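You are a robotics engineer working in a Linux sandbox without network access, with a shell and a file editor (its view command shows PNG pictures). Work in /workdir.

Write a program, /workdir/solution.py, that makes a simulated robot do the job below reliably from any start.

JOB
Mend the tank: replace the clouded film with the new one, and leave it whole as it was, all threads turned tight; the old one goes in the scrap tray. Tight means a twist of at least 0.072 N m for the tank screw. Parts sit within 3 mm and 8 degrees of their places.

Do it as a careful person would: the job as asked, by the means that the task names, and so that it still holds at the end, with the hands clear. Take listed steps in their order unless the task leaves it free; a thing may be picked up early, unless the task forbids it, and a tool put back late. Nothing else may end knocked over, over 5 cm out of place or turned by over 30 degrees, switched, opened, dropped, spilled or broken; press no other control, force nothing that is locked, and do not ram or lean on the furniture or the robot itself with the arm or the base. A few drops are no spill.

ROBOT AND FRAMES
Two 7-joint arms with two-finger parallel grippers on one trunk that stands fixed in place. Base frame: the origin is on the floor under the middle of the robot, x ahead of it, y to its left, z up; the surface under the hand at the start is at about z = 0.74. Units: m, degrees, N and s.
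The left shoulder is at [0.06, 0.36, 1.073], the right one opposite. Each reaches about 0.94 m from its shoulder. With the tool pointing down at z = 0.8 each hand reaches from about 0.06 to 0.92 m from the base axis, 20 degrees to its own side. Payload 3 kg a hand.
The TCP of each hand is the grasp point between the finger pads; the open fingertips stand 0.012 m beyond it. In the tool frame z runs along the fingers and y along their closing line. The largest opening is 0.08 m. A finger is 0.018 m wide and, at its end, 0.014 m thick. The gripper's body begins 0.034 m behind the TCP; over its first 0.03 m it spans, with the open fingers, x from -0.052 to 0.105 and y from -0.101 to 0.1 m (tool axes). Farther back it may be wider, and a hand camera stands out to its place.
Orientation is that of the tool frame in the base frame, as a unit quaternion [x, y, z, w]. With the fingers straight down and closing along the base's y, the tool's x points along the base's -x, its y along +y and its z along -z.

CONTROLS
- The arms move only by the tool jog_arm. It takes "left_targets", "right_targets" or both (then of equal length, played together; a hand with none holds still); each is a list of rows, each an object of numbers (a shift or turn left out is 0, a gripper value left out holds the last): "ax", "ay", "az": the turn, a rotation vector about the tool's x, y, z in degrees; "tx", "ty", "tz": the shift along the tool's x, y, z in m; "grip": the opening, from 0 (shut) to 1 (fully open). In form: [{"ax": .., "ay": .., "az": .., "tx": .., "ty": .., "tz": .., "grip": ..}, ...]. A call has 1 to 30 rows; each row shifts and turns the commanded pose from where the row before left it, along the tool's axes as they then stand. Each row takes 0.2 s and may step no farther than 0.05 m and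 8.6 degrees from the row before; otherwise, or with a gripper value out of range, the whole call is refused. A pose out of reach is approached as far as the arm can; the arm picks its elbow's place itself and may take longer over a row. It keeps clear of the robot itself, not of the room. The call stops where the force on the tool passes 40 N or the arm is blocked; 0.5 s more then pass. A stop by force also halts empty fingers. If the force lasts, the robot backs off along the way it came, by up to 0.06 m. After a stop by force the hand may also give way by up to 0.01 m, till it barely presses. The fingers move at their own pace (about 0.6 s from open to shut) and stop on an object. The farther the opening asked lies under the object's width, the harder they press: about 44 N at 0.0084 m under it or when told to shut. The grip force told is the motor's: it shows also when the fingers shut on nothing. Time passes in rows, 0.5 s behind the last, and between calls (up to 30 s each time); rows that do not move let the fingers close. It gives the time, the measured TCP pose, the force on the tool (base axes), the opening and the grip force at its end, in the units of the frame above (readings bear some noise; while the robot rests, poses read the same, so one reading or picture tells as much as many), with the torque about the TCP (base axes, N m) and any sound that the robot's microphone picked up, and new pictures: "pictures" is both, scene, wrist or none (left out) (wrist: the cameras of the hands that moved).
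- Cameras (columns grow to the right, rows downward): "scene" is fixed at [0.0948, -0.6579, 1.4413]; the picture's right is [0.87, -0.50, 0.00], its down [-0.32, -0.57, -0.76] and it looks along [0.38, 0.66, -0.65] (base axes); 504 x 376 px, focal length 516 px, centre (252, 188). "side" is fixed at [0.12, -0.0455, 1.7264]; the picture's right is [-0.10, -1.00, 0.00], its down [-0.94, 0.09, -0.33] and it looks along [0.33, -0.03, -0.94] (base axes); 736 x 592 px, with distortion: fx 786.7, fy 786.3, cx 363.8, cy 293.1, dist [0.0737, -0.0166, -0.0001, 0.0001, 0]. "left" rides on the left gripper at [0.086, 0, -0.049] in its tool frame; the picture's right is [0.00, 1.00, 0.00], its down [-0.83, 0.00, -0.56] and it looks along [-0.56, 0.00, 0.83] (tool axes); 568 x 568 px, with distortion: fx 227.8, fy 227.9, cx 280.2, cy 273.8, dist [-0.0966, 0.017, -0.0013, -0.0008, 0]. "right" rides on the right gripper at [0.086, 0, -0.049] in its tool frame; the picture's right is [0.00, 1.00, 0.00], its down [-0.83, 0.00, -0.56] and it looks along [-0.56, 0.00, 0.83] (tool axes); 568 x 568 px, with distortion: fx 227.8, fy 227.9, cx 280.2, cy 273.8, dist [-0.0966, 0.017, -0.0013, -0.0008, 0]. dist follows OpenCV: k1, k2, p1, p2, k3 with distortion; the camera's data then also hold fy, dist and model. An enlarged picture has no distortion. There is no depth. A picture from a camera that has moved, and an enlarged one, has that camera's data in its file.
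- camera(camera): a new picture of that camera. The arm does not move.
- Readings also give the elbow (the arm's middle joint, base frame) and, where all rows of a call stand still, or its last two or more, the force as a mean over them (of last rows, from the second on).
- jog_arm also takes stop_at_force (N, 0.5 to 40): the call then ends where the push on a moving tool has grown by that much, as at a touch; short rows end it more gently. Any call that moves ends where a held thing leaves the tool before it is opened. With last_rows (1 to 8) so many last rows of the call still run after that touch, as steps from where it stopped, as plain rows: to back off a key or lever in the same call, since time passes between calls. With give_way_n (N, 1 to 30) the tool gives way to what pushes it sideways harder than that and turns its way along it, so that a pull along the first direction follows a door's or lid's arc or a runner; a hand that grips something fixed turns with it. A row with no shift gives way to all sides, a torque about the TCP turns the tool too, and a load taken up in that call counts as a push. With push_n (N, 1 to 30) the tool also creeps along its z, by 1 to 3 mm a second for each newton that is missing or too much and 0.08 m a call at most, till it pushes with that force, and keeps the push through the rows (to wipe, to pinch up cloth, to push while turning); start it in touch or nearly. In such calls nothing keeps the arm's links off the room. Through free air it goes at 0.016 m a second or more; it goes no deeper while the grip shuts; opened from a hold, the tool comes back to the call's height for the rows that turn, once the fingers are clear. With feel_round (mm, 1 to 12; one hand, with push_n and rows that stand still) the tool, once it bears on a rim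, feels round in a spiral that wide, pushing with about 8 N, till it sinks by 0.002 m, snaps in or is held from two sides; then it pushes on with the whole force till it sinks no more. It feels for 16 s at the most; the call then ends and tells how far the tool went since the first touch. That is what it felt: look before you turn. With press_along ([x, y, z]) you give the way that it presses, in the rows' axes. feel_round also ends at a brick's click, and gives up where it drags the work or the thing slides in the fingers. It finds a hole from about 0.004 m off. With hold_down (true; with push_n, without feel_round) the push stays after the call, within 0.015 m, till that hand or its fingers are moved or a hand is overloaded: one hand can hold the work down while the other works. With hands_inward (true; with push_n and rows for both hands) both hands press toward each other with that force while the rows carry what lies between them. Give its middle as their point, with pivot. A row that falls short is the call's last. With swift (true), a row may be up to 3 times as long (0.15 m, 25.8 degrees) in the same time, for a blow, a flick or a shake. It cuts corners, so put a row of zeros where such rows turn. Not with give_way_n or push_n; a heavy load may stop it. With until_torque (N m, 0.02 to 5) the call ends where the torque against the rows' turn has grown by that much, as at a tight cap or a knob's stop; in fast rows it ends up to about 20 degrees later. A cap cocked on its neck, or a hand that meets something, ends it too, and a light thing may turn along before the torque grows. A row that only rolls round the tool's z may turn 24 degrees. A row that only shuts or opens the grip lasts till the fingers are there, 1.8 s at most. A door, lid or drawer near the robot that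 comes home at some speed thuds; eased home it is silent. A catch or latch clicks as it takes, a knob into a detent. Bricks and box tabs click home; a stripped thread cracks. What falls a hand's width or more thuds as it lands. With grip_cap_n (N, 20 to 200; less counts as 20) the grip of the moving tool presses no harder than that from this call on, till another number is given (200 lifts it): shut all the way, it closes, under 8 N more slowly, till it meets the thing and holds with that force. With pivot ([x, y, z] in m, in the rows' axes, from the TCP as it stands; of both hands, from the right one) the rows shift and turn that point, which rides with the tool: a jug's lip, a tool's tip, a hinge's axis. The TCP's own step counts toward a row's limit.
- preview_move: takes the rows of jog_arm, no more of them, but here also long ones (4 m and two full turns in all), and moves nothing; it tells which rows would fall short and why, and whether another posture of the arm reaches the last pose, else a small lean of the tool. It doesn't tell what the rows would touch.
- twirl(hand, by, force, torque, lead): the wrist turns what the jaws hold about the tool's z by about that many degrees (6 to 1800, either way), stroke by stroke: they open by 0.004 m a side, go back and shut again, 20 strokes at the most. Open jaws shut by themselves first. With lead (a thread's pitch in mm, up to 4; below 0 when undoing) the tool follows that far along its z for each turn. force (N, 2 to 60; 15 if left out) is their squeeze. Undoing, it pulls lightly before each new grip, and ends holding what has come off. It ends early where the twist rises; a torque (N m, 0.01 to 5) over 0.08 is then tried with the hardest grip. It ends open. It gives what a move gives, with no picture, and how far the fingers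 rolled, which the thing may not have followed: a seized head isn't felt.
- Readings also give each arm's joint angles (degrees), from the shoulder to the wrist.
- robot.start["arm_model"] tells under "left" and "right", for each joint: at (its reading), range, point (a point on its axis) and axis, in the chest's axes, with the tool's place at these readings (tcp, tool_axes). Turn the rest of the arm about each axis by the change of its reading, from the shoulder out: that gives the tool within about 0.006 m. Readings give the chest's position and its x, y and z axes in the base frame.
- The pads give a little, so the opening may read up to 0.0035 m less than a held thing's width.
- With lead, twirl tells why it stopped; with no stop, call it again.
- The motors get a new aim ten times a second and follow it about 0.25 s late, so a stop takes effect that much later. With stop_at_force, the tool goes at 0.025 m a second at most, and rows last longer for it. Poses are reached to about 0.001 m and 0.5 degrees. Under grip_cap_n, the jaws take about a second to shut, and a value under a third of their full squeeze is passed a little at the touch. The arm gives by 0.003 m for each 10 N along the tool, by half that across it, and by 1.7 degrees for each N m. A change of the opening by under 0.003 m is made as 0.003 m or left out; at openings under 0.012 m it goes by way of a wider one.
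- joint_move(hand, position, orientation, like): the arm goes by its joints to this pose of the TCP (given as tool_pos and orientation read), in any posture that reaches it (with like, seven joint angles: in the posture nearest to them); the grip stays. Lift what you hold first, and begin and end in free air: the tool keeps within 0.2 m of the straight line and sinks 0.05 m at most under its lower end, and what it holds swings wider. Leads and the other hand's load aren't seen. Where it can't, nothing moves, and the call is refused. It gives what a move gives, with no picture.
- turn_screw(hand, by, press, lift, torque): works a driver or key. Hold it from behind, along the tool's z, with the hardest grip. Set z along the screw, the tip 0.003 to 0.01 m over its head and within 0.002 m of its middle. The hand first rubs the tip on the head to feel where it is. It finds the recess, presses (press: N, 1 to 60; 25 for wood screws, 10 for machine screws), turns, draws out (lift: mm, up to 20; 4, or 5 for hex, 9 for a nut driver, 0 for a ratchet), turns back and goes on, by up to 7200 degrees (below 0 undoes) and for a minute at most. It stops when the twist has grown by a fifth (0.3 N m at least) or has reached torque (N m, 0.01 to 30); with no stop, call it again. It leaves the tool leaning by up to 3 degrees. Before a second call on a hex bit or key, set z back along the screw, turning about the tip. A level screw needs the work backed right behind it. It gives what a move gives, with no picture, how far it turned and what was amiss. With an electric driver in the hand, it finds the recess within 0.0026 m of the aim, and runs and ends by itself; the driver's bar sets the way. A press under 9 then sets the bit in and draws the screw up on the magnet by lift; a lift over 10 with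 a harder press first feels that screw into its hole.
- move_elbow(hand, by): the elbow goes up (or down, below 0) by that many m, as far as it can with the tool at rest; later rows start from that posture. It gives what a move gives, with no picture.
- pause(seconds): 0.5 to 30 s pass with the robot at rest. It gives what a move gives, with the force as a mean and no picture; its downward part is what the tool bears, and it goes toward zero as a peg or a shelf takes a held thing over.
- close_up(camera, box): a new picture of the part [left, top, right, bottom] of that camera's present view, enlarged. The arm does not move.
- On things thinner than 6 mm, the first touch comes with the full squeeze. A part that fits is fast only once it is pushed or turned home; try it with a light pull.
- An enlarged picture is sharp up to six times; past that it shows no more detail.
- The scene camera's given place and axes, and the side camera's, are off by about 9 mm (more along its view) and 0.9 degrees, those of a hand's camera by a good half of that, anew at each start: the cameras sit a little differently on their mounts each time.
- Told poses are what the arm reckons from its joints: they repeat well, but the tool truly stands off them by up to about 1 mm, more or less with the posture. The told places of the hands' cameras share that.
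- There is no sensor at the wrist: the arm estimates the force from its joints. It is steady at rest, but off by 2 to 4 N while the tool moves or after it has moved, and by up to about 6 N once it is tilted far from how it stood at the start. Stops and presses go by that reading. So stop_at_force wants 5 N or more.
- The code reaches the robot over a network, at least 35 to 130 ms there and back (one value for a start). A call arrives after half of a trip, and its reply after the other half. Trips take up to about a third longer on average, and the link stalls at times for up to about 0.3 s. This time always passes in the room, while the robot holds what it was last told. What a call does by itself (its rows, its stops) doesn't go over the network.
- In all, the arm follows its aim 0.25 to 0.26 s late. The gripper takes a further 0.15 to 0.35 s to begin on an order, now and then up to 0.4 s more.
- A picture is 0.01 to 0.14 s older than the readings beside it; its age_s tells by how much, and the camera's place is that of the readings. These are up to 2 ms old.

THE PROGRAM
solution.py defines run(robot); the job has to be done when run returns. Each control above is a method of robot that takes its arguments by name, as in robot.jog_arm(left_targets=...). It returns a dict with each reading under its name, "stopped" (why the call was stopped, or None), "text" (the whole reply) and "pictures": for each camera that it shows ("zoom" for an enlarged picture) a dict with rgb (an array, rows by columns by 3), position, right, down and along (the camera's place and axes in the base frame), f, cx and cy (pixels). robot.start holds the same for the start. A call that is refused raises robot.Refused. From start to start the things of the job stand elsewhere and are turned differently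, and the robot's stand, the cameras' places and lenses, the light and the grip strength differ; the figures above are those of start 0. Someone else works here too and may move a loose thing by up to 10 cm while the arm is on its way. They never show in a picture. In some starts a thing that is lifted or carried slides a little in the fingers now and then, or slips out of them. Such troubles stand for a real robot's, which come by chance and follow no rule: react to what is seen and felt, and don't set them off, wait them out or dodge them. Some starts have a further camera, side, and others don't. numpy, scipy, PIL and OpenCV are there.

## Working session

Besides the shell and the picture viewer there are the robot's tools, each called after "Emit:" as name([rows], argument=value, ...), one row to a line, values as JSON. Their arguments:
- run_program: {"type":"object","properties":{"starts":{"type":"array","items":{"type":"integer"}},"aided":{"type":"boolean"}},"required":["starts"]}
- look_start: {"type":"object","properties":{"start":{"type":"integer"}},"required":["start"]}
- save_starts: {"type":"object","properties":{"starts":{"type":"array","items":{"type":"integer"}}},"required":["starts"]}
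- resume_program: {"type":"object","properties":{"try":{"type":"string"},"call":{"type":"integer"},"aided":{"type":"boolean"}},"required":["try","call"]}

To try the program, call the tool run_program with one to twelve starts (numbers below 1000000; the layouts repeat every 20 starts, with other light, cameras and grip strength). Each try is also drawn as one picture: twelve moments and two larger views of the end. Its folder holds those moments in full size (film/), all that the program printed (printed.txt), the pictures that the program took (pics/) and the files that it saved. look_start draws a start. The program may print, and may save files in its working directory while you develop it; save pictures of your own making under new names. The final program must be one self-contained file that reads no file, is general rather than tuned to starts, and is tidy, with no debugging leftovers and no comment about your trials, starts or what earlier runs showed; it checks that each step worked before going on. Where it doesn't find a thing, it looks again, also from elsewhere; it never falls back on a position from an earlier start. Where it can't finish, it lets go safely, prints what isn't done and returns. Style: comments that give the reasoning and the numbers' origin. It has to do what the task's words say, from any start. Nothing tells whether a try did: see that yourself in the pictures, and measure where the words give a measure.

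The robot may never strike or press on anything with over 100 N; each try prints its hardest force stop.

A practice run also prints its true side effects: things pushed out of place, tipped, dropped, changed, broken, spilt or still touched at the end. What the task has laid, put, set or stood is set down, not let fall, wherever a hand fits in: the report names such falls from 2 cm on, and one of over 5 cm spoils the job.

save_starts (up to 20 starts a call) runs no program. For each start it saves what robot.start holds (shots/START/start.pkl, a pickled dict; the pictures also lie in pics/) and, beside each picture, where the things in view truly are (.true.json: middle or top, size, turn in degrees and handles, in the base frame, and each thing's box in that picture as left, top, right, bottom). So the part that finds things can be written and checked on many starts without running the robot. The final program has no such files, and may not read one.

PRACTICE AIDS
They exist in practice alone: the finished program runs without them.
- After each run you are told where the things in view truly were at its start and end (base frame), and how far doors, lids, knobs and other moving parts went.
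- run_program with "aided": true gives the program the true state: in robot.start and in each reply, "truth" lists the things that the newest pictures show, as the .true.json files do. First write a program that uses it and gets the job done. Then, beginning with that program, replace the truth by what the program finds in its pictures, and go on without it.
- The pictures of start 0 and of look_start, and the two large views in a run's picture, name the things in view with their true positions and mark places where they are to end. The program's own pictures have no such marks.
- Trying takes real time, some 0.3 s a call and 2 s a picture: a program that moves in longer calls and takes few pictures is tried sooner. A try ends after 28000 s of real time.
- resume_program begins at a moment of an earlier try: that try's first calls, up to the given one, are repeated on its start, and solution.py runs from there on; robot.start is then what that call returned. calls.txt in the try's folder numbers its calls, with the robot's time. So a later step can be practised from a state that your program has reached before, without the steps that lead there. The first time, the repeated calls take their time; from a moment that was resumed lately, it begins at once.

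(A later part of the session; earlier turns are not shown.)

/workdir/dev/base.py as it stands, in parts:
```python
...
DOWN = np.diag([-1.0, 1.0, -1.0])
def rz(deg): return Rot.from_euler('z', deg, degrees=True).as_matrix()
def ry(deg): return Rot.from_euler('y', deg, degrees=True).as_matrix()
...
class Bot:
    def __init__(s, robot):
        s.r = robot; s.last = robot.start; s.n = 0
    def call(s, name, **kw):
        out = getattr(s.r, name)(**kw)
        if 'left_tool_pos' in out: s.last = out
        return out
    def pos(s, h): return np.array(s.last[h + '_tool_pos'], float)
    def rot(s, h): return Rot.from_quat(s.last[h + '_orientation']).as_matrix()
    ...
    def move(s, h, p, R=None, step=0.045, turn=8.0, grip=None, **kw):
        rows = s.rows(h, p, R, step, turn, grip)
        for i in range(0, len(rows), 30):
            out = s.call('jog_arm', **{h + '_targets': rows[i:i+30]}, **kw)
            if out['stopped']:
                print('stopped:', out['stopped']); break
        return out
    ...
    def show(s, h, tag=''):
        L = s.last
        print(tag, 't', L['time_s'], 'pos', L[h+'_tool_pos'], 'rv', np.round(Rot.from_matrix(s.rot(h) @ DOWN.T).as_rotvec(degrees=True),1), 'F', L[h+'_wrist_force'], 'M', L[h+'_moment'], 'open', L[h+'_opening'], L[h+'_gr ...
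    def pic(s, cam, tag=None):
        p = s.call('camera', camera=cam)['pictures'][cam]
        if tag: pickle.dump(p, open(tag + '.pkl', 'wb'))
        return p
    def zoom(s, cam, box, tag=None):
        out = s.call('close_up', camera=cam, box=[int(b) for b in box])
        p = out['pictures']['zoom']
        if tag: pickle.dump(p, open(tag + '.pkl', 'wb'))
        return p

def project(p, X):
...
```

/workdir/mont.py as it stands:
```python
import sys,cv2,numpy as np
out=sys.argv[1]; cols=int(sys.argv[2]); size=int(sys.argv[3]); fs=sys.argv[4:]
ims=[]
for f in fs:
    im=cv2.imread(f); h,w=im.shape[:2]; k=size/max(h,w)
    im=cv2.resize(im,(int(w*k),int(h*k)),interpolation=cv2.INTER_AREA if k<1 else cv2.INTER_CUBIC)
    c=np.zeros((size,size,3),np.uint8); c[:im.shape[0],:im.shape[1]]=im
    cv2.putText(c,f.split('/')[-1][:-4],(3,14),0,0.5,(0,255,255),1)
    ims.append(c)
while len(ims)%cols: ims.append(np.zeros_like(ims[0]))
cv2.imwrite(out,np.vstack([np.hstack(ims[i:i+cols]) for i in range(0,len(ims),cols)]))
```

View /workdir/v/a.png

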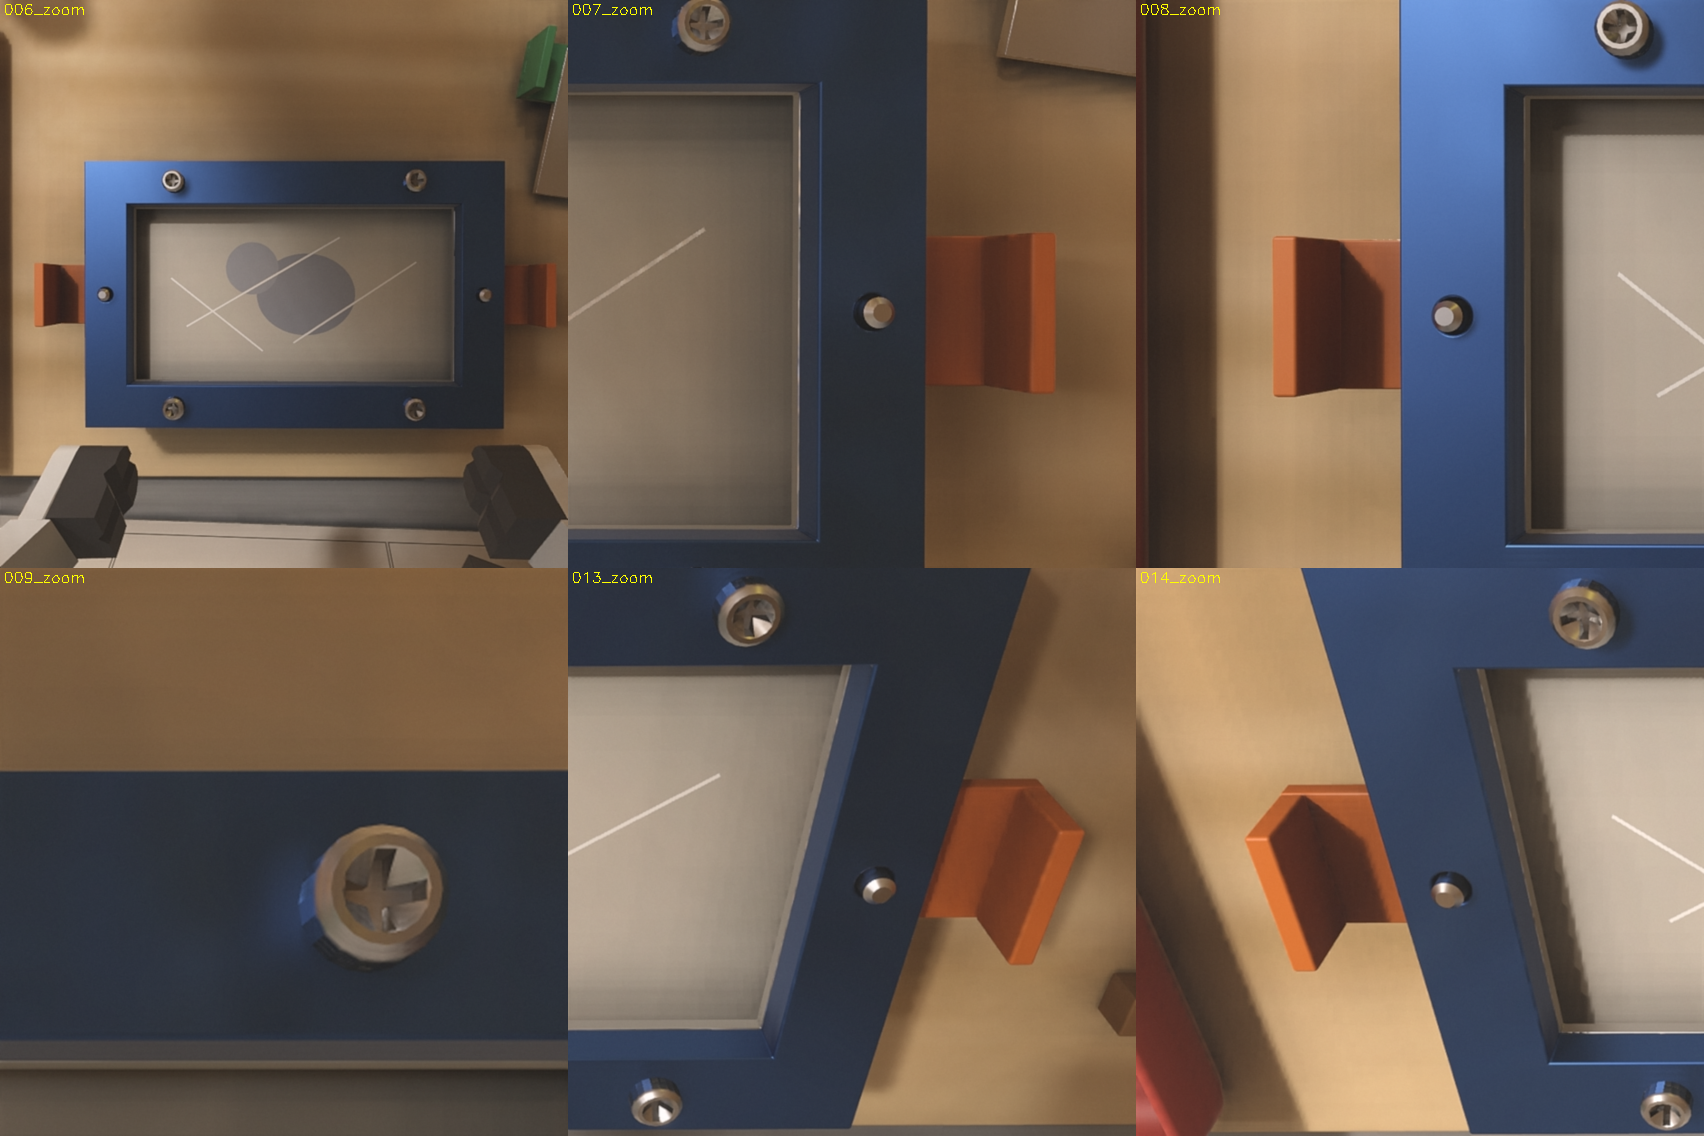

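View /workdir/v/b.png

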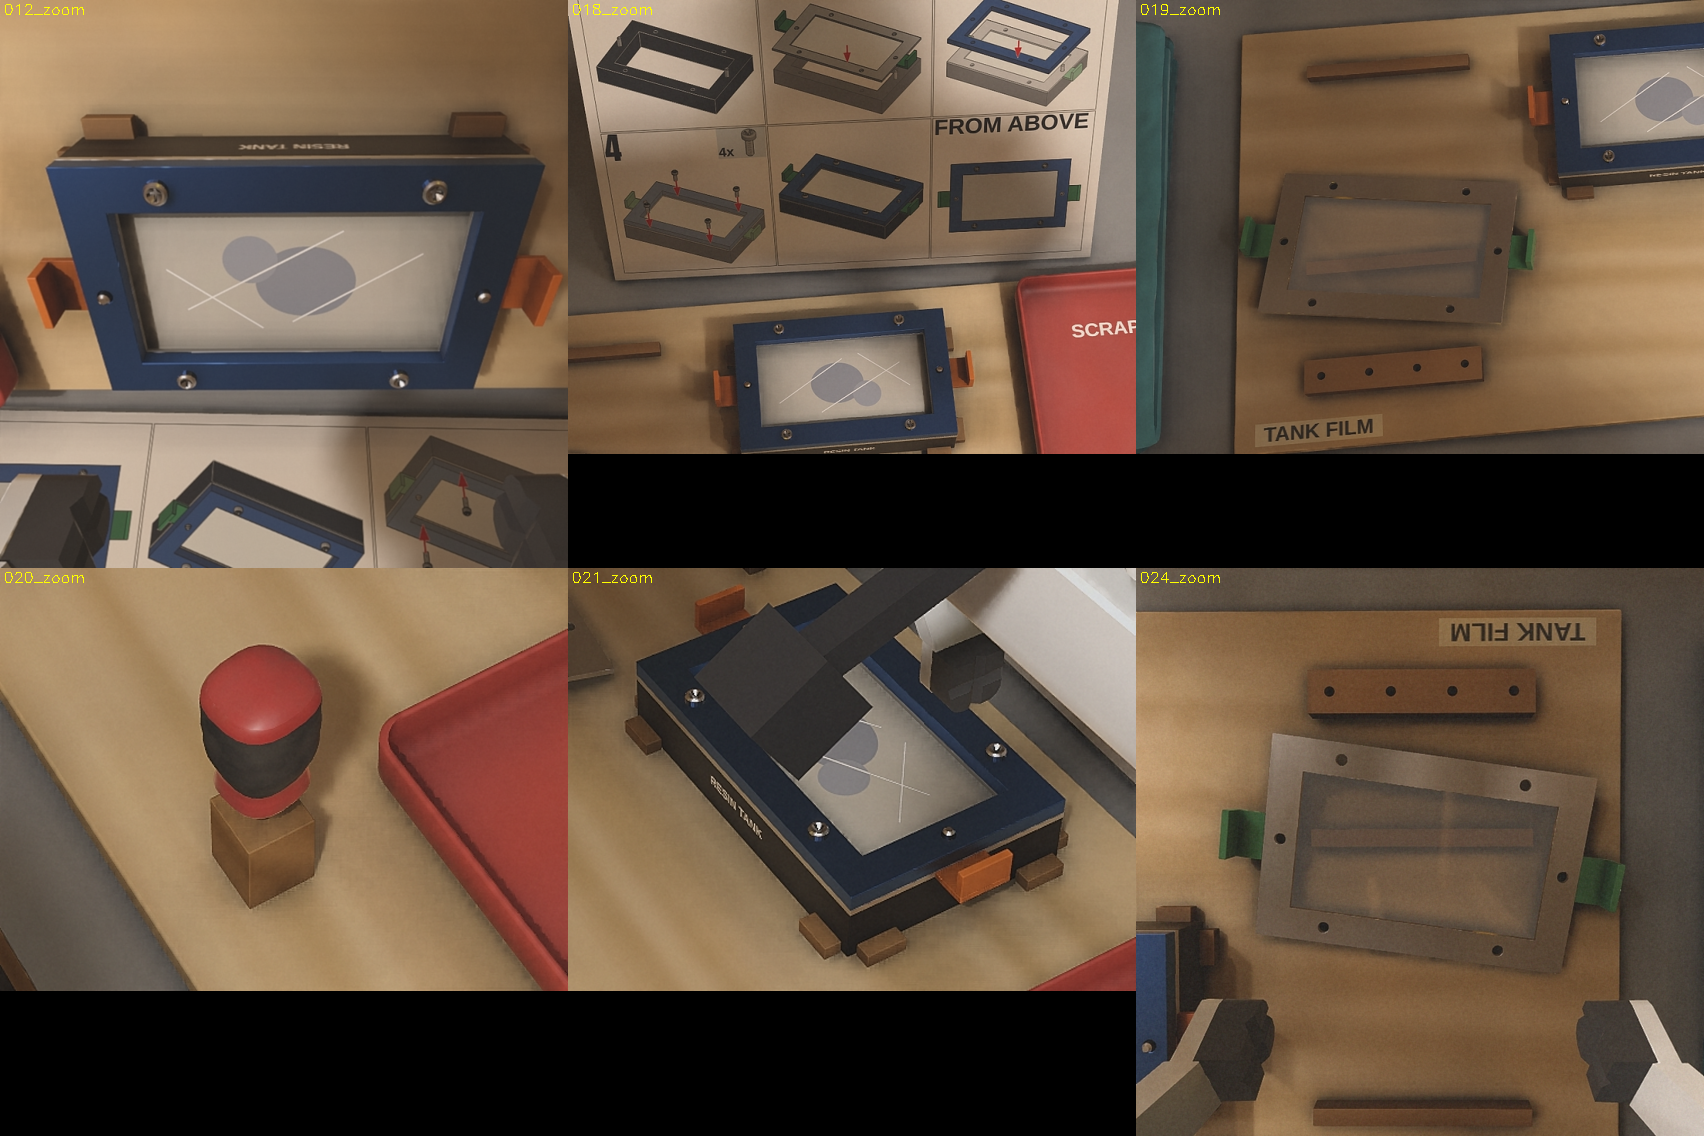

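```bash
cd /workdir; cat >> dev/base.py <<'E'

def camlook(target, dist, R):
    along = R @ np.array([-0.56, 0, 0.83]); along /= np.linalg.norm(along)
    return np.asarray(target) - along * dist - R @ np.array([0.086, 0, -0.049])

def settle(b, h, p, R=None, n=3, **kw):
    for i in range(n):
        b.move(h, p, R, **kw)
        e = np.asarray(p) - b.pos(h)
        if np.linalg.norm(e) < 0.0002: break
    return e

def watch(b, cam, X, w, tag=None):
    R = b.rot(cam)
    p = dict(position=b.pos(cam) + R @ [0.086, 0, -0.049], right=R @ [0, 1, 0], down=R @ [-0.828, 0, -0.561], along=R @ [-0.561, 0, 0.828], f=228, cx=280, cy=274, dist=[-0.0966, 0.017, 0, 0, 0])
    u = project(p, np.asarray(X))[0]
    return b.zoom(cam, [max(0, u[0]-w), max(0, u[1]-w), min(567, u[0]+w), min(567, u[1]+w)], tag)

def things(out, names=('tank screw',)):
    tr = out.get('truth')
    if tr is None: return None
    tr = tr['things'] if isinstance(tr, dict) else tr
    return [(t['name'], t['centre'], t['yaw'], t['tilt'], t['foot_top_z']) for t in tr if t['name'] in names and 'centre' in t]
E
cat > dev/e2.py <<'E'
def run(robot):
    b = Bot(robot)
    S = np.array([0.483, -0.125, 0.786])
    # watcher
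    R = rz(-90) @ ry(-30) @ DOWN
    pw = camlook(S + [0, 0, 0.01], 0.26, R); print(pw)
    b.move('left', [0.45, 0.2, 1.0], rz(-90) @ DOWN); b.show('left')
    b.move('right', [0.45, -0.2, 0.95], rz(90) @ DOWN); b.show('right')
    for i in range(4):
        b.move('right', S + [0, 0, 0.04], rz(90) @ DOWN, grip=0.25); b.show('right', 'mv')
    for i in range(3):
        b.call('jog_arm', right_targets=[{}]); b.show('right', 'zero')
    for i in range(3):
        b.call('jog_arm', right_targets=[{'tx': 0.0003}]); b.show('right', 'small')
    b.move('left', pw + [0, 0, 0.05], R); b.move('left', pw, R); b.show('left')
    b.pic('left')
    settle(b, 'right', S + [0, 0, 0.02], rz(90) @ DOWN)
    watch(b, 'left', S + [0, 0, 0.01], 40)
    watch(b, 'right', S + [0, 0, 0.01], 60)
    o = b.call('jog_arm', right_targets=[{'tz': 0.001}] * 12, stop_at_force=5); b.show('right', 'touch'); print(o['text'])
    watch(b, 'left', S + [0, 0, 0.01], 40)
    b.call('jog_arm', right_targets=[{'tz': -0.0005}]); b.show('right', 'back')
    o = b.call('twirl', hand='right', by=-360, force=30, lead=-0.8); b.show('right', 'twirl'); print(o['text'])
    watch(b, 'left', S + [0, 0, 0.01], 40); print(things(b.call('camera', camera='right')))
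    o = b.call('twirl', hand='right', by=-1800, force=30, lead=-0.8); b.show('right', 'twirl'); print(o['text'])
    watch(b, 'left', S + [0, 0, 0.01], 40); print(things(b.call('camera', camera='right')))
E
cat dev/base.py dev/e2.py > solution.py
```

```text
(no output)
```

Emit:
run_program(starts=[0], aided=true)

```text
start 0: the program ran to its end; ended at 50 s after 29 calls; force stops 0; side effects: none; picture: runs/003_start0/film.png
truly, at the start (base frame, m): film middle [0.438, 0.14, 0.765], turned 82.0 degrees; blue clamp ring middle [0.53, -0.075, 0.782], turned -90.0 degrees; tank screw middle [0.483, -0.025, 0.78], turned -90.0 degrees; tank screw middle [0.483, -0.125, 0.78], turned -90.0 degrees; tank screw middle [0.577, -0.025, 0.78], turned -90.0 degrees; tank screw middle [0.577, -0.125, 0.78], turned -90.0 degrees; clouded film middle [0.53, -0.075, 0.783], turned -90.0 degrees; scrap tray top [0.5, -0.305, 0.753], turned 90.0 degrees; scrap tray middle [0.5, -0.305, 0.76], turned -90.0 degrees; stubby screwdriver middle [0.335, -0.242, 0.797], turned 95.0 degrees; teal work t-shirt middle [0.799, 0.315, 0.781], its own corners (two of the hem, then the upper outer ends) [[0.843, 0.451, 0.742], [0.817, 0.315, 0.741], [0.722, 0.401, 0.743], [0.878, 0.385, 0.741]], the middle of its top edge [0.79, 0.176, 0.749], 13% lying open; resin tank body middle [0.53, -0.075, 0.769], turned -90.0 degrees; resin tank leaflet middle [0.747, -0.097, 0.873], turned -92.0 degrees; resin tank parts board middle [0.46, -0.075, 0.759], turned -90.0 degrees; folded teal t-shirt middle [0.477, 0.441, 0.769], turned -89.0 degrees; folded teal t-shirt middle [0.494, 0.446, 0.749], turned -91.0 degrees
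truly, at the end (base frame, m): film middle [0.438, 0.14, 0.765], turned 82.0 degrees; blue clamp ring middle [0.53, -0.075, 0.782], turned -90.0 degrees; tank screw middle [0.483, -0.025, 0.78], turned -90.0 degrees; tank screw middle [0.483, -0.125, 0.78], turned -90.0 degrees; tank screw middle [0.577, -0.024, 0.78], turned -90.0 degrees; tank screw middle [0.577, -0.124, 0.78], turned -90.0 degrees; clouded film middle [0.53, -0.075, 0.783], turned -90.0 degrees; scrap tray top [0.5, -0.305, 0.753], turned 90.0 degrees; resin tank body middle [0.53, -0.075, 0.769], turned -90.0 degrees; resin tank parts board middle [0.46, -0.075, 0.759], turned -90.0 degrees; scrap tray middle [0.5, -0.305, 0.76], turned -90.0 degrees; stubby screwdriver middle [0.335, -0.242, 0.797], turned 95.0 degrees; resin tank leaflet middle [0.747, -0.097, 0.873], turned -92.0 degrees
0094, 0.9107]
left_orientation: [0.683, 0.683, -0.183, 0.183]
left_wrist_force: [-1.2, -1.1, 1.0]
left_mean force: [-1.21, -1.07, 0.98]
left_moment: [0.23, -0.21, -0.09]
left_opening: 0.08
left_grasp_force: 0.0
left_joint angles: [29.0, 11.0, 9.2, 134.4, 56.1, 26.2, -101.6]
left_elbow: [0.1758, 0.28, 1.3681]
right_tool_pos: [0.4832, -0.1254, 0.7946]
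right_orientation: [0.746, -0.666, -0.002, -0.002]
right_wrist_force: [1.7, 2.5, 1.6]
right_mean force: [1.23, 2.02, 1.36]
right_moment: [-0.23, 0.12, 0.16]
right_opening: 0.0285
right_grasp_force: 0.1
right_joint angles: [19.4, 21.6, 8.2, 139.4, -8.3, 19.3, -61.7]
right_elbow: [0.2377, -0.285, 1.3369]
chest position: [0.0, -0.0001, 1.0731]
chest axes: [[1.0, 0.0, 0.0], [0.0, 1.0, 0.0], [0.0, 0.0, 1.0]]
fingers rolled: -7.0
strokes: 2
stopped: it turns too hard, or the strokes slip, at about 1.10 N m
[('tank screw', [0.483, -0.025, 0.78], -90.0, 0, [0.771, 0.79]), ('tank screw', [0.483, -0.125, 0.78], -90.0, 0, [0.771, 0.79]), ('tank screw', [0.577, -0.024, 0.78], -90.0, 0, [0.771, 0.79]), ('tank screw', [0.577, -0.124, 0.78], -90.0, 0, [0.771, 0.79])]
twirl t 49.3 pos [0.4833, -0.1258, 0.7946] rv [ 0.5  0.  97.1] F [-1.9, 0.1, -0.7] M [-0.02, -0.39, 0.08] open 0.0296 0.1 J [18.4, 21.7, 9.1, 139.3, -8.6, 19.5, -62.2] stop it turns too hard, or the strokes slip, at about 1.17 N m
time_s: 49.3
left_tool_pos: [0.4827, 0.0094, 0.9107]
left_orientation: [0.683, 0.683, -0.183, 0.183]
left_wrist_force: [-1.3, -1.5, 0.7]
left_mean force: [-1.36, -1.51, 0.7]
left_moment: [0.25, -0.23, -0.06]
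left_opening: 0.08
left_grasp_force: 0.0
left_joint angles: [29.0, 11.0, 9.2, 134.4, 56.1, 26.2, -101.6]
left_elbow: [0.1758, 0.28, 1.3681]
right_tool_pos: [0.4833, -0.1258, 0.7946]
right_orientation: [0.75, -0.662, -0.004, 0.0]
right_wrist_force: [-1.9, 0.1, -0.7]
right_mean force: [-1.45, 0.28, -0.64]
right_moment: [-0.02, -0.39, 0.08]
right_opening: 0.0296
right_grasp_force: 0.1
right_joint angles: [18.4, 21.7, 9.1, 139.3, -8.6, 19.5, -62.2]
right_elbow: [0.2389, -0.287, 1.3359]
chest position: [0.0, -0.0001, 1.0731]
chest axes: [[1.0, 0.0, 0.0], [0.0, 1.0, 0.0], [0.0, 0.0, 1.0]]
fingers rolled: -6.0
strokes: 2
stopped: it turns too hard, or the strokes slip, at about 1.17 N m
[('tank screw', [0.483, -0.025, 0.78], -90.0, 0, [0.771, 0.79]), ('tank screw', [0.483, -0.125, 0.78], -90.0, 0, [0.771, 0.79]), ('tank screw', [0.577, -0.024, 0.78], -90.0, 0, [0.771, 0.79]), ('tank screw', [0.577, -0.124, 0.78], -90.0, 0, [0.771, 0.79])]
```

```bash
cd /workdir; grep -E "^(mv|zero|small|touch|back|twirl| t|\[0)" runs/003_start0/printed.txt; P=runs/003_start0/pics; python3 mont.py v/a.png 3 500 $(ls $P/*.png | grep -v 000_ | head -6)
```

```text
[0.483      0.00972317 0.91051069]
 t 3.0 pos [0.4499, 0.1995, 0.9997] rv [  0.1  -0.3 -90.2] F [1.1, -0.9, -0.6] M [0.22, 0.19, -0.08] open 0.08 0.0 J [17.5, -16.3, 4.9, 147.8, 1.8, 48.2, -69.1] stop None
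 t 6.1 pos [0.4497, -0.1999, 0.9492] rv [-0.1 -0.1 90.2] F [0.5, 0.0, -0.2] M [-0.02, -0.11, 0.2] open 0.08 0.0 J [17.2, -10.5, 5.2, 150.7, 1.5, 39.7, -69.0] stop None
mv t 7.5 pos [0.4828, -0.1249, 0.8263] rv [ 0.1  0.5 90. ] F [-0.9, 2.3, -0.1] M [-0.25, -0.22, 0.15] open 0.0198 0.0 J [21.0, 16.6, 7.3, 140.0, -5.3, 24.1, -57.1] stop None
mv t 8.3 pos [0.4829, -0.1252, 0.8264] rv [ 0.3 -0.3 90. ] F [-0.8, 1.1, 0.3] M [-0.15, -0.15, 0.1] open 0.0198 0.0 J [20.7, 16.5, 7.6, 140.4, -4.8, 23.2, -57.6] stop None
mv t 9.1 pos [0.4827, -0.1251, 0.8264] rv [-0.3 -0.3 90. ] F [-0.7, 3.0, -1.1] M [-0.31, -0.2, 0.1] open 0.0198 0.0 J [21.2, 16.4, 7.1, 140.6, -5.6, 22.9, -56.8] stop None
mv t 10.0 pos [0.4832, -0.1248, 0.825] rv [ 0.1  0.4 90. ] F [0.9, 1.3, -1.0] M [-0.17, -0.07, 0.13] open 0.0198 0.1 J [21.0, 16.8, 7.3, 139.9, -5.3, 23.9, -57.1] stop None
zero t 10.8 pos [0.4834, -0.1246, 0.8252] rv [ 0.1  0.4 90. ] F [0.8, 1.3, -1.1] M [-0.21, -0.1, 0.12] open 0.0198 0.0 J [21.0, 16.8, 7.3, 139.9, -5.3, 23.8, -57.1] stop None
zero t 11.7 pos [0.4834, -0.1246, 0.8251] rv [ 0.1  0.4 90. ] F [1.0, 1.2, -1.0] M [-0.17, -0.07, 0.12] open 0.0198 0.1 J [21.0, 16.8, 7.3, 139.9, -5.3, 23.8, -57.1] stop None
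zero t 12.5 pos [0.4834, -0.1246, 0.8251] rv [ 0.1  0.4 90. ] F [1.0, 1.2, -1.1] M [-0.18, -0.1, 0.14] open 0.0198 0.0 J [21.0, 16.8, 7.3, 139.9, -5.3, 23.8, -57.1] stop None
small t 13.3 pos [0.4834, -0.1246, 0.8251] rv [ 0.1  0.4 90. ] F [0.9, 1.3, -1.1] M [-0.18, -0.09, 0.12] open 0.0198 0.0 J [21.0, 16.8, 7.3, 139.9, -5.3, 23.8, -57.1] stop None
small t 14.2 pos [0.4839, -0.1259, 0.825] rv [ 0.1  0.4 90. ] F [0.7, 0.8, -2.3] M [-0.25, -0.04, 0.12] open 0.0198 0.1 J [20.9, 16.7, 7.3, 140.0, -5.2, 23.8, -57.3] stop None
small t 15.0 pos [0.4839, -0.1258, 0.8251] rv [ 0.1  0.4 90. ] F [0.7, 0.7, -2.4] M [-0.24, -0.03, 0.13] open 0.0198 0.1 J [20.9, 16.7, 7.3, 140.0, -5.3, 23.8, -57.3] stop None
 t 17.7 pos [0.4826, 0.0093, 0.9109] rv [-23.5 -23.5 -87.8] F [-1.6, -0.7, 2.0] M [0.23, -0.28, -0.04] open 0.08 0.1 J [29.0, 11.0, 9.3, 134.4, 56.2, 26.2, -101.7] stop None
touch t 23.6 pos [0.483, -0.1253, 0.7946] rv [ 0.3 -0.1 90. ] F [2.1, 1.3, 0.3] M [-0.23, 0.17, 0.25] open 0.0198 0.0 J [21.3, 21.5, 6.6, 139.4, -6.5, 19.3, -56.4] stop None
back t 24.5 pos [0.483, -0.1254, 0.7946] rv [ 0.3 -0.1 90. ] F [2.2, 1.2, 0.3] M [-0.19, 0.18, 0.26] open 0.0198 0.1 J [21.3, 21.5, 6.6, 139.4, -6.5, 19.3, -56.4] stop None
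twirl t 36.7 pos [0.4832, -0.1254, 0.7946] rv [ 0.3 -0.3 96.5] F [1.7, 2.5, 1.6] M [-0.23, 0.12, 0.16] open 0.0285 0.1 J [19.4, 21.6, 8.2, 139.4, -8.3, 19.3, -61.7] stop it turns too hard, or the strokes slip, at about 1.10 N m
twirl t 49.3 pos [0.4833, -0.1258, 0.7946] rv [ 0.5  0.  97.1] F [-1.9, 0.1, -0.7] M [-0.02, -0.39, 0.08] open 0.0296 0.1 J [18.4, 21.7, 9.1, 139.3, -8.6, 19.5, -62.2] stop it turns too hard, or the strokes slip, at about 1.17 N m
```

View /workdir/v/a.png

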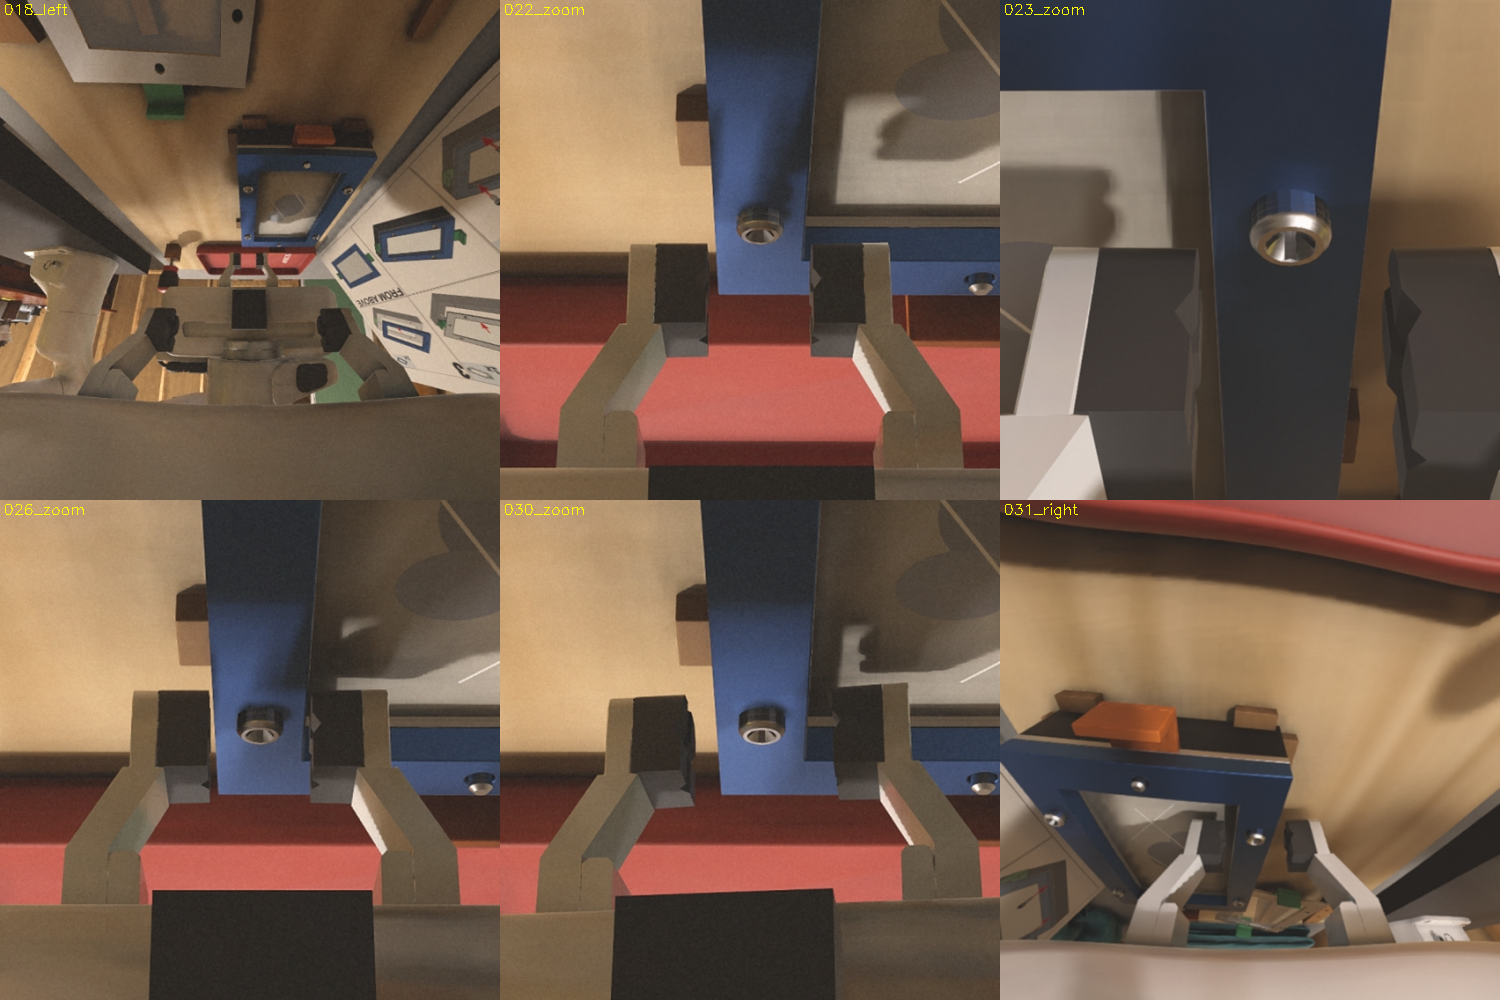

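```bash
cd /workdir; python3 - <<'E'
s=open('dev/base.py').read()
s=s.replace("""s.r = robot; s.last = robot.start; s.n = 0""","""s.r = robot; s.last = robot.start; s.n = 0
        s.aim = {h: (s.pos(h), s.rot(h)) for h in ('left', 'right')}
    def sync(s, h): s.aim[h] = (s.pos(h), s.rot(h))""")
s=s.replace("""        rows = s.rows(h, p, R, step, turn, grip)
""","""        p0, R0 = s.aim[h]
        rows = s.rows(h, p, R, step, turn, grip, p0, R0)
        s.aim[h] = (np.array(p, float), R0 if R is None else R)
""")
s=s.replace("print('stopped:', out['stopped']); break","print('stopped:', out['stopped']); s.sync(h); break")
s=s.replace("""def settle(""","""def extra(o):
    return {k: v for k, v in o.items() if not k.startswith(('left_', 'right_', 'chest')) and k not in ('text', 'pictures', 'truth')}

def settle(""")
open('dev/base.py','w').write(s)
E
cat > dev/e2.py <<'E'
def run(robot):
    b = Bot(robot)
    S = np.array([0.483, -0.125, 0.786])
    R = rz(-90) @ ry(-30) @ DOWN
    pw = camlook(S + [0, 0, 0.01], 0.29, R)
    b.move('left', [0.45, 0.2, 1.0], rz(-90) @ DOWN)
    b.move('right', [0.45, -0.2, 0.95], DOWN)
    b.move('right', S + [0, 0, 0.04], DOWN, grip=0.2); b.show('right', 'mv')
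    rng = np.random.default_rng(0)
    for d in (0.001, 0.002, 0.005, 0.02):
        E = []
        for i in range(6):
            v = rng.normal(size=3); v *= d / np.linalg.norm(v)
            b.move('right', S + [0, 0, 0.05] + v); b.move('right', S + [0, 0, 0.05])
            E.append((b.pos('right') - b.aim['right'][0]) * 1000)
        print(d, np.round(E, 1).tolist())
    b.move('left', pw + [0, 0, 0.05], R); b.move('left', pw, R)
    b.move('right', S + [0, 0, 0.018], DOWN); b.show('right', 'pre')
    o = b.move('right', S + [0, 0, 0.008], step=0.001, stop_at_force=5); b.show('right', 'touch'); print(extra(o))
    watch(b, 'right', S + [0, 0, 0.005], 60)
    b.call('jog_arm', right_targets=[{'tz': -0.001}]); b.show('right', 'back')
    o = b.call('twirl', hand='right', by=-360, force=30, lead=-0.8); b.show('right', 'twirl'); print(extra(o))
    watch(b, 'right', S + [0, 0, 0.01], 60); print(things(b.call('camera', camera='right')))
    o = b.call('twirl', hand='right', by=-1800, force=30, lead=-0.8); b.show('right', 'twirl'); print(extra(o))
    watch(b, 'right', S + [0, 0, 0.01], 60); print(things(b.call('camera', camera='right')))
E
cat dev/base.py dev/e2.py > solution.py
```

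```text
(no output)
```

Emit:
run_program(starts=[0], aided=true)

```text
start 0: the program ran to its end; ended at 135 s after 63 calls; force stops 0; side effects: none; picture: runs/004_start0/film.png
truly, at the start (base frame, m): film middle [0.438, 0.14, 0.765], turned 82.0 degrees; blue clamp ring middle [0.53, -0.075, 0.782], turned -90.0 degrees; tank screw middle [0.483, -0.025, 0.78], turned -90.0 degrees; tank screw middle [0.483, -0.125, 0.78], turned -90.0 degrees; tank screw middle [0.577, -0.025, 0.78], turned -90.0 degrees; tank screw middle [0.577, -0.125, 0.78], turned -90.0 degrees; clouded film middle [0.53, -0.075, 0.783], turned -90.0 degrees; scrap tray top [0.5, -0.305, 0.753], turned 90.0 degrees; scrap tray middle [0.5, -0.305, 0.76], turned -90.0 degrees; stubby screwdriver middle [0.335, -0.242, 0.797], turned 95.0 degrees; teal work t-shirt middle [0.799, 0.315, 0.781], its own corners (two of the hem, then the upper outer ends) [[0.843, 0.451, 0.742], [0.817, 0.315, 0.741], [0.722, 0.401, 0.743], [0.878, 0.385, 0.741]], the middle of its top edge [0.79, 0.176, 0.749], 13% lying open; resin tank body middle [0.53, -0.075, 0.769], turned -90.0 degrees; resin tank leaflet middle [0.747, -0.097, 0.873], turned -92.0 degrees; resin tank parts board middle [0.46, -0.075, 0.759], turned -90.0 degrees; folded teal t-shirt middle [0.477, 0.441, 0.769], turned -89.0 degrees; folded teal t-shirt middle [0.494, 0.446, 0.749], turned -91.0 degrees
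truly, at the end (base frame, m): film middle [0.438, 0.14, 0.765], turned 82.0 degrees; blue clamp ring middle [0.529, -0.076, 0.782], turned -90.0 degrees; tank screw middle [0.482, -0.026, 0.78], turned -90.0 degrees; tank screw middle [0.482, -0.126, 0.783], turned -16.0 degrees; tank screw middle [0.576, -0.026, 0.78], turned -90.0 degrees; tank screw middle [0.576, -0.126, 0.78], turned -90.0 degrees; clouded film middle [0.529, -0.076, 0.783], turned -90.0 degrees; scrap tray top [0.5, -0.305, 0.753], turned 90.0 degrees; resin tank body middle [0.529, -0.076, 0.769], turned -90.0 degrees; resin tank parts board middle [0.46, -0.075, 0.759], turned -90.0 degrees; scrap tray middle [0.5, -0.305, 0.76], turned -90.0 degrees; stubby screwdriver middle [0.334, -0.242, 0.797], turned 95.0 degrees; resin tank leaflet middle [0.747, -0.097, 0.873], turned -92.0 degrees; folded teal t-shirt middle [0.477, 0.441, 0.769], turned -89.0 degrees; teal work t-shirt middle [0.799, 0.315, 0.781], its own corners (two of the hem, then the upper outer ends) [[0.843, 0.451, 0.742], [0.817, 0.315, 0.741], [0.722, 0.401, 0.743], [0.878, 0.385, 0.741]], the middle of its top edge [0.79, 0.176, 0.749], 13% lying open; folded teal t-shirt middle [0.494, 0.446, 0.749], turned -91.0 degrees
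 [-0.4, 0.4, 0.3]]
0.02 [[-0.7, -0.5, -0.5], [-0.4, 0.2, 0.3], [0.0, -0.2, 0.1], [-0.8, -0.1, -0.2], [0.0, -0.3, 0.1], [-0.6, -1.2, -0.0]]
pre t 49.3 pos [0.4829, -0.125, 0.8045] rv [ 0.   0.1 -0.1] F [-1.8, 1.2, 0.7] M [-0.11, -0.18, 0.06] open 0.0155 0.1 J [15.6, 20.3, 11.8, 139.5, -11.3, 21.0, 37.3] stop None
stopped: stopped in row 10 (right hand): the force on the tool changed by as much as was asked; the commanded pose now lies on the row's line, as far along as the tool got
touch t 51.8 pos [0.4819, -0.1248, 0.7981] rv [ 0.   0.1 -0.1] F [0.5, 0.3, 0.8] M [-0.1, 0.06, 0.21] open 0.0155 0.1 J [16.0, 21.2, 11.3, 139.5, -11.8, 20.1, 37.7] stop stopped in row 10 (right hand): the force on the tool changed by as much as was asked; the commanded pose now lies on the row's line, as far along as the tool got
{'stopped': "stopped in row 10 (right hand): the force on the tool changed by as much as was asked; the commanded pose now lies on the row's line, as far along as the tool got", 'time_s': 51.8, "right joints allow a turn about the tool's z of": [130.0, -280.0], 'stopped in row 10 (right hand)': "the force on the tool changed by as much as was asked; the commanded pose now lies on the row's line, as far along as the tool got"}
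back t 52.8 pos [0.4822, -0.1253, 0.7993] rv [ 0.   0.1 -0.1] F [0.8, 1.2, -0.1] M [-0.19, 0.1, 0.12] open 0.0155 0.0 J [15.9, 21.1, 11.4, 139.5, -11.7, 20.3, 37.6] stop None
twirl t 77.3 pos [0.4823, -0.1253, 0.8003] rv [  -0.2   -0.2 -179.5] F [1.1, -0.5, 1.5] M [0.0, 0.16, 0.06] open 0.0147 0.1 J [-18.9, 29.2, 42.3, 136.8, -44.3, 28.1, -120.2] stop None
{'stopped': None, 'time_s': 77.3, 'fingers rolled': -360.0, 'strokes': 3}
[('tank screw', [0.482, -0.026, 0.78], -90.0, 0, [0.771, 0.79]), ('tank screw', [0.483, -0.126, 0.781], -90.0, 0, [0.772, 0.791]), ('tank screw', [0.576, -0.025, 0.78], -90.0, 0, [0.771, 0.79]), ('tank screw', [0.577, -0.125, 0.78], -90.0, 0, [0.771, 0.79])]
twirl t 134.7 pos [0.4822, -0.1252, 0.8052] rv [ -0.8  -0.3 -98.8] F [0.7, 1.3, 0.8] M [-0.04, 0.06, 0.03] open 0.0003 0.0 J [-30.1, 35.4, 53.4, 135.4, -54.7, 35.3, -194.5] stop the grip shut on nothing
{'stopped': 'the grip shut on nothing', 'time_s': 134.7, 'fingers rolled': -800.0, 'strokes': 5}
[('tank screw', [0.482, -0.026, 0.78], -90.0, 0, [0.771, 0.79]), ('tank screw', [0.482, -0.126, 0.783], -16.0, 0, [0.773, 0.792]), ('tank screw', [0.576, -0.026, 0.78], -90.0, 0, [0.771, 0.79]), ('tank screw', [0.576, -0.126, 0.78], -90.0, 0, [0.771, 0.79])]
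```

```bash
cd /workdir; head -6 runs/004_start0/printed.txt | cut -c1-200; P=runs/004_start0/pics; python3 mont.py v/a.png 3 500 $(ls $P/*zoom.png | grep -v 000_ | head -6)
```

```text
mv t 6.0 pos [0.4824, -0.1247, 0.8263] rv [-0.2  0.3 -0.2] F [0.5, 0.6, 0.2] M [-0.15, -0.01, 0.21] open 0.0155 0.0 J [14.1, 16.9, 13.6, 139.9, -9.6, 24.3, 36.2] stop None
0.001 [[-0.4, 0.0, -0.0], [-0.4, -0.1, -0.0], [-0.4, 0.0, -0.1], [-1.0, 0.3, -0.3], [-0.8, 0.4, -0.2], [-0.7, 0.4, -0.0]]
0.002 [[-0.6, 0.1, -0.1], [-0.3, -0.2, 0.1], [-0.3, -0.3, -0.3], [-0.8, -0.8, -0.0], [-0.7, -0.4, -0.3], [-0.7, 0.0, -0.2]]
0.005 [[-0.9, -0.1, 0.1], [0.0, 0.0, -0.4], [0.0, 0.2, -0.6], [0.1, -0.1, 0.4], [0.1, 0.0, 0.4], [-0.4, 0.4, 0.3]]
0.02 [[-0.7, -0.5, -0.5], [-0.4, 0.2, 0.3], [0.0, -0.2, 0.1], [-0.8, -0.1, -0.2], [0.0, -0.3, 0.1], [-0.6, -1.2, -0.0]]
pre t 49.3 pos [0.4829, -0.125, 0.8045] rv [ 0.   0.1 -0.1] F [-1.8, 1.2, 0.7] M [-0.11, -0.18, 0.06] open 0.0155 0.1 J [15.6, 20.3, 11.8, 139.5, -11.3, 21.0, 37.3] stop None
```

View /workdir/v/a.png

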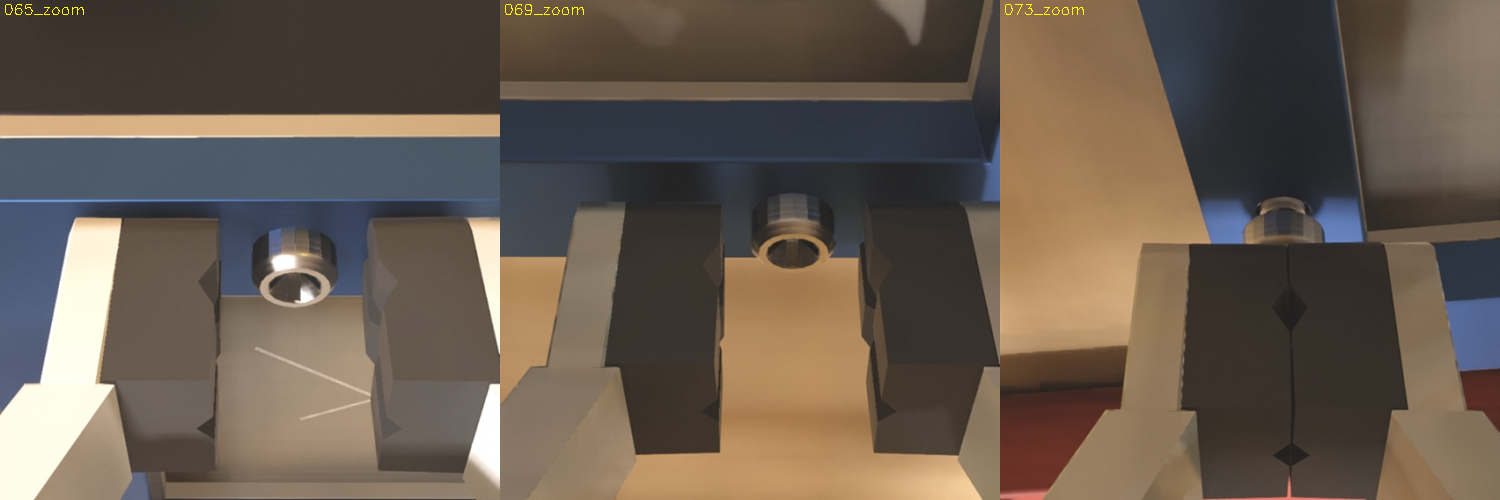

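```bash
cd /workdir; cat >> dev/base.py <<'E'

LOG = open('log.txt', 'w')
def print(*a):
    LOG.write(' '.join(str(x) for x in a) + '\n'); LOG.flush()

def scr(b, S, cam='right'):
    L = things(b.call('camera', camera=cam))
    return min(L, key=lambda t: np.linalg.norm(np.array(t[1][:2]) - S[:2]))[1:]
E
cat > dev/e3.py <<'E'
def run(robot):
    b = Bot(robot); h = 'right'
    S = np.array([0.483, -0.125, 0.786])
    b.move('left', [0.45, 0.35, 1.0], DOWN)
    b.move(h, [0.45, -0.2, 0.95], DOWN)
    b.move(h, S + [0, 0, 0.04], DOWN, grip=0.2)
    b.move(h, S + [0, 0, 0.018], DOWN)
    b.move(h, S + [0, 0, 0.0128], step=0.002); b.show(h, 'down')
    for i in range(18):
        o = b.call('jog_arm', right_targets=[{'grip': 0.04}] + [{'az': -20}] * 9); b.show(h, 'turned')
        o = b.call('jog_arm', right_targets=[{'grip': 0.2}] + [{'az': 20}] * 9); b.show(h, 'back')
        print(i, scr(b, S), extra(o))
    watch(b, h, S + [0, 0, 0.005], 60)
    b.call('jog_arm', right_targets=[{'grip': 0.04}]); b.show(h, 'grip')
    for i in range(4):
        o = b.call('jog_arm', right_targets=[{'tz': -0.001}]*2); b.show(h, 'pull'); print(scr(b, S), extra(o))
    watch(b, h, S + [0, 0, 0.005], 60)
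E
cat dev/base.py dev/e3.py > solution.py
```

```text
(no output)
```

Emit:
run_program(starts=[0], aided=true)

```text
start 0: the program ran to its end; ended at 124 s after 70 calls; force stops 0; side effects: revat screw1 is still touched; picture: runs/005_start0/film.png
truly, at the start (base frame, m): film middle [0.438, 0.14, 0.765], turned 82.0 degrees; blue clamp ring middle [0.53, -0.075, 0.782], turned -90.0 degrees; tank screw middle [0.483, -0.025, 0.78], turned -90.0 degrees; tank screw middle [0.483, -0.125, 0.78], turned -90.0 degrees; tank screw middle [0.577, -0.025, 0.78], turned -90.0 degrees; tank screw middle [0.577, -0.125, 0.78], turned -90.0 degrees; clouded film middle [0.53, -0.075, 0.783], turned -90.0 degrees; scrap tray top [0.5, -0.305, 0.753], turned 90.0 degrees; scrap tray middle [0.5, -0.305, 0.76], turned -90.0 degrees; stubby screwdriver middle [0.335, -0.242, 0.797], turned 95.0 degrees; teal work t-shirt middle [0.799, 0.315, 0.781], its own corners (two of the hem, then the upper outer ends) [[0.843, 0.451, 0.742], [0.817, 0.315, 0.741], [0.722, 0.401, 0.743], [0.878, 0.385, 0.741]], the middle of its top edge [0.79, 0.176, 0.749], 13% lying open; resin tank body middle [0.53, -0.075, 0.769], turned -90.0 degrees; resin tank leaflet middle [0.747, -0.097, 0.873], turned -92.0 degrees; resin tank parts board middle [0.46, -0.075, 0.759], turned -90.0 degrees; folded teal t-shirt middle [0.477, 0.441, 0.769], turned -89.0 degrees; folded teal t-shirt middle [0.494, 0.446, 0.749], turned -91.0 degrees
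truly, at the end (base frame, m): film middle [0.438, 0.14, 0.765], turned 82.0 degrees; blue clamp ring middle [0.53, -0.075, 0.782], turned -90.0 degrees; tank screw middle [0.483, -0.025, 0.78], turned -90.0 degrees; tank screw middle [0.482, -0.125, 0.791], turned -94.0 degrees; tank screw middle [0.577, -0.025, 0.78], turned -90.0 degrees; tank screw middle [0.576, -0.125, 0.78], turned -90.0 degrees; clouded film middle [0.53, -0.075, 0.783], turned -90.0 degrees; scrap tray top [0.5, -0.305, 0.753], turned 90.0 degrees; resin tank body middle [0.53, -0.075, 0.769], turned -90.0 degrees; resin tank parts board middle [0.46, -0.075, 0.759], turned -90.0 degrees; scrap tray middle [0.5, -0.305, 0.76], turned -90.0 degrees; stubby screwdriver middle [0.335, -0.242, 0.797], turned 95.0 degrees; folded teal t-shirt middle [0.477, 0.441, 0.769], turned -89.0 degrees; resin tank leaflet middle [0.747, -0.097, 0.873], turned -92.0 degrees; folded teal t-shirt middle [0.494, 0.446, 0.749], turned -91.0 degrees; teal work t-shirt middle [0.799, 0.315, 0.781], its own corners (two of the hem, then the upper outer ends) [[0.843, 0.451, 0.742], [0.817, 0.315, 0.741], [0.722, 0.401, 0.743], [0.878, 0.385, 0.741]], the middle of its top edge [0.79, 0.176, 0.749], 13% lying open
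```

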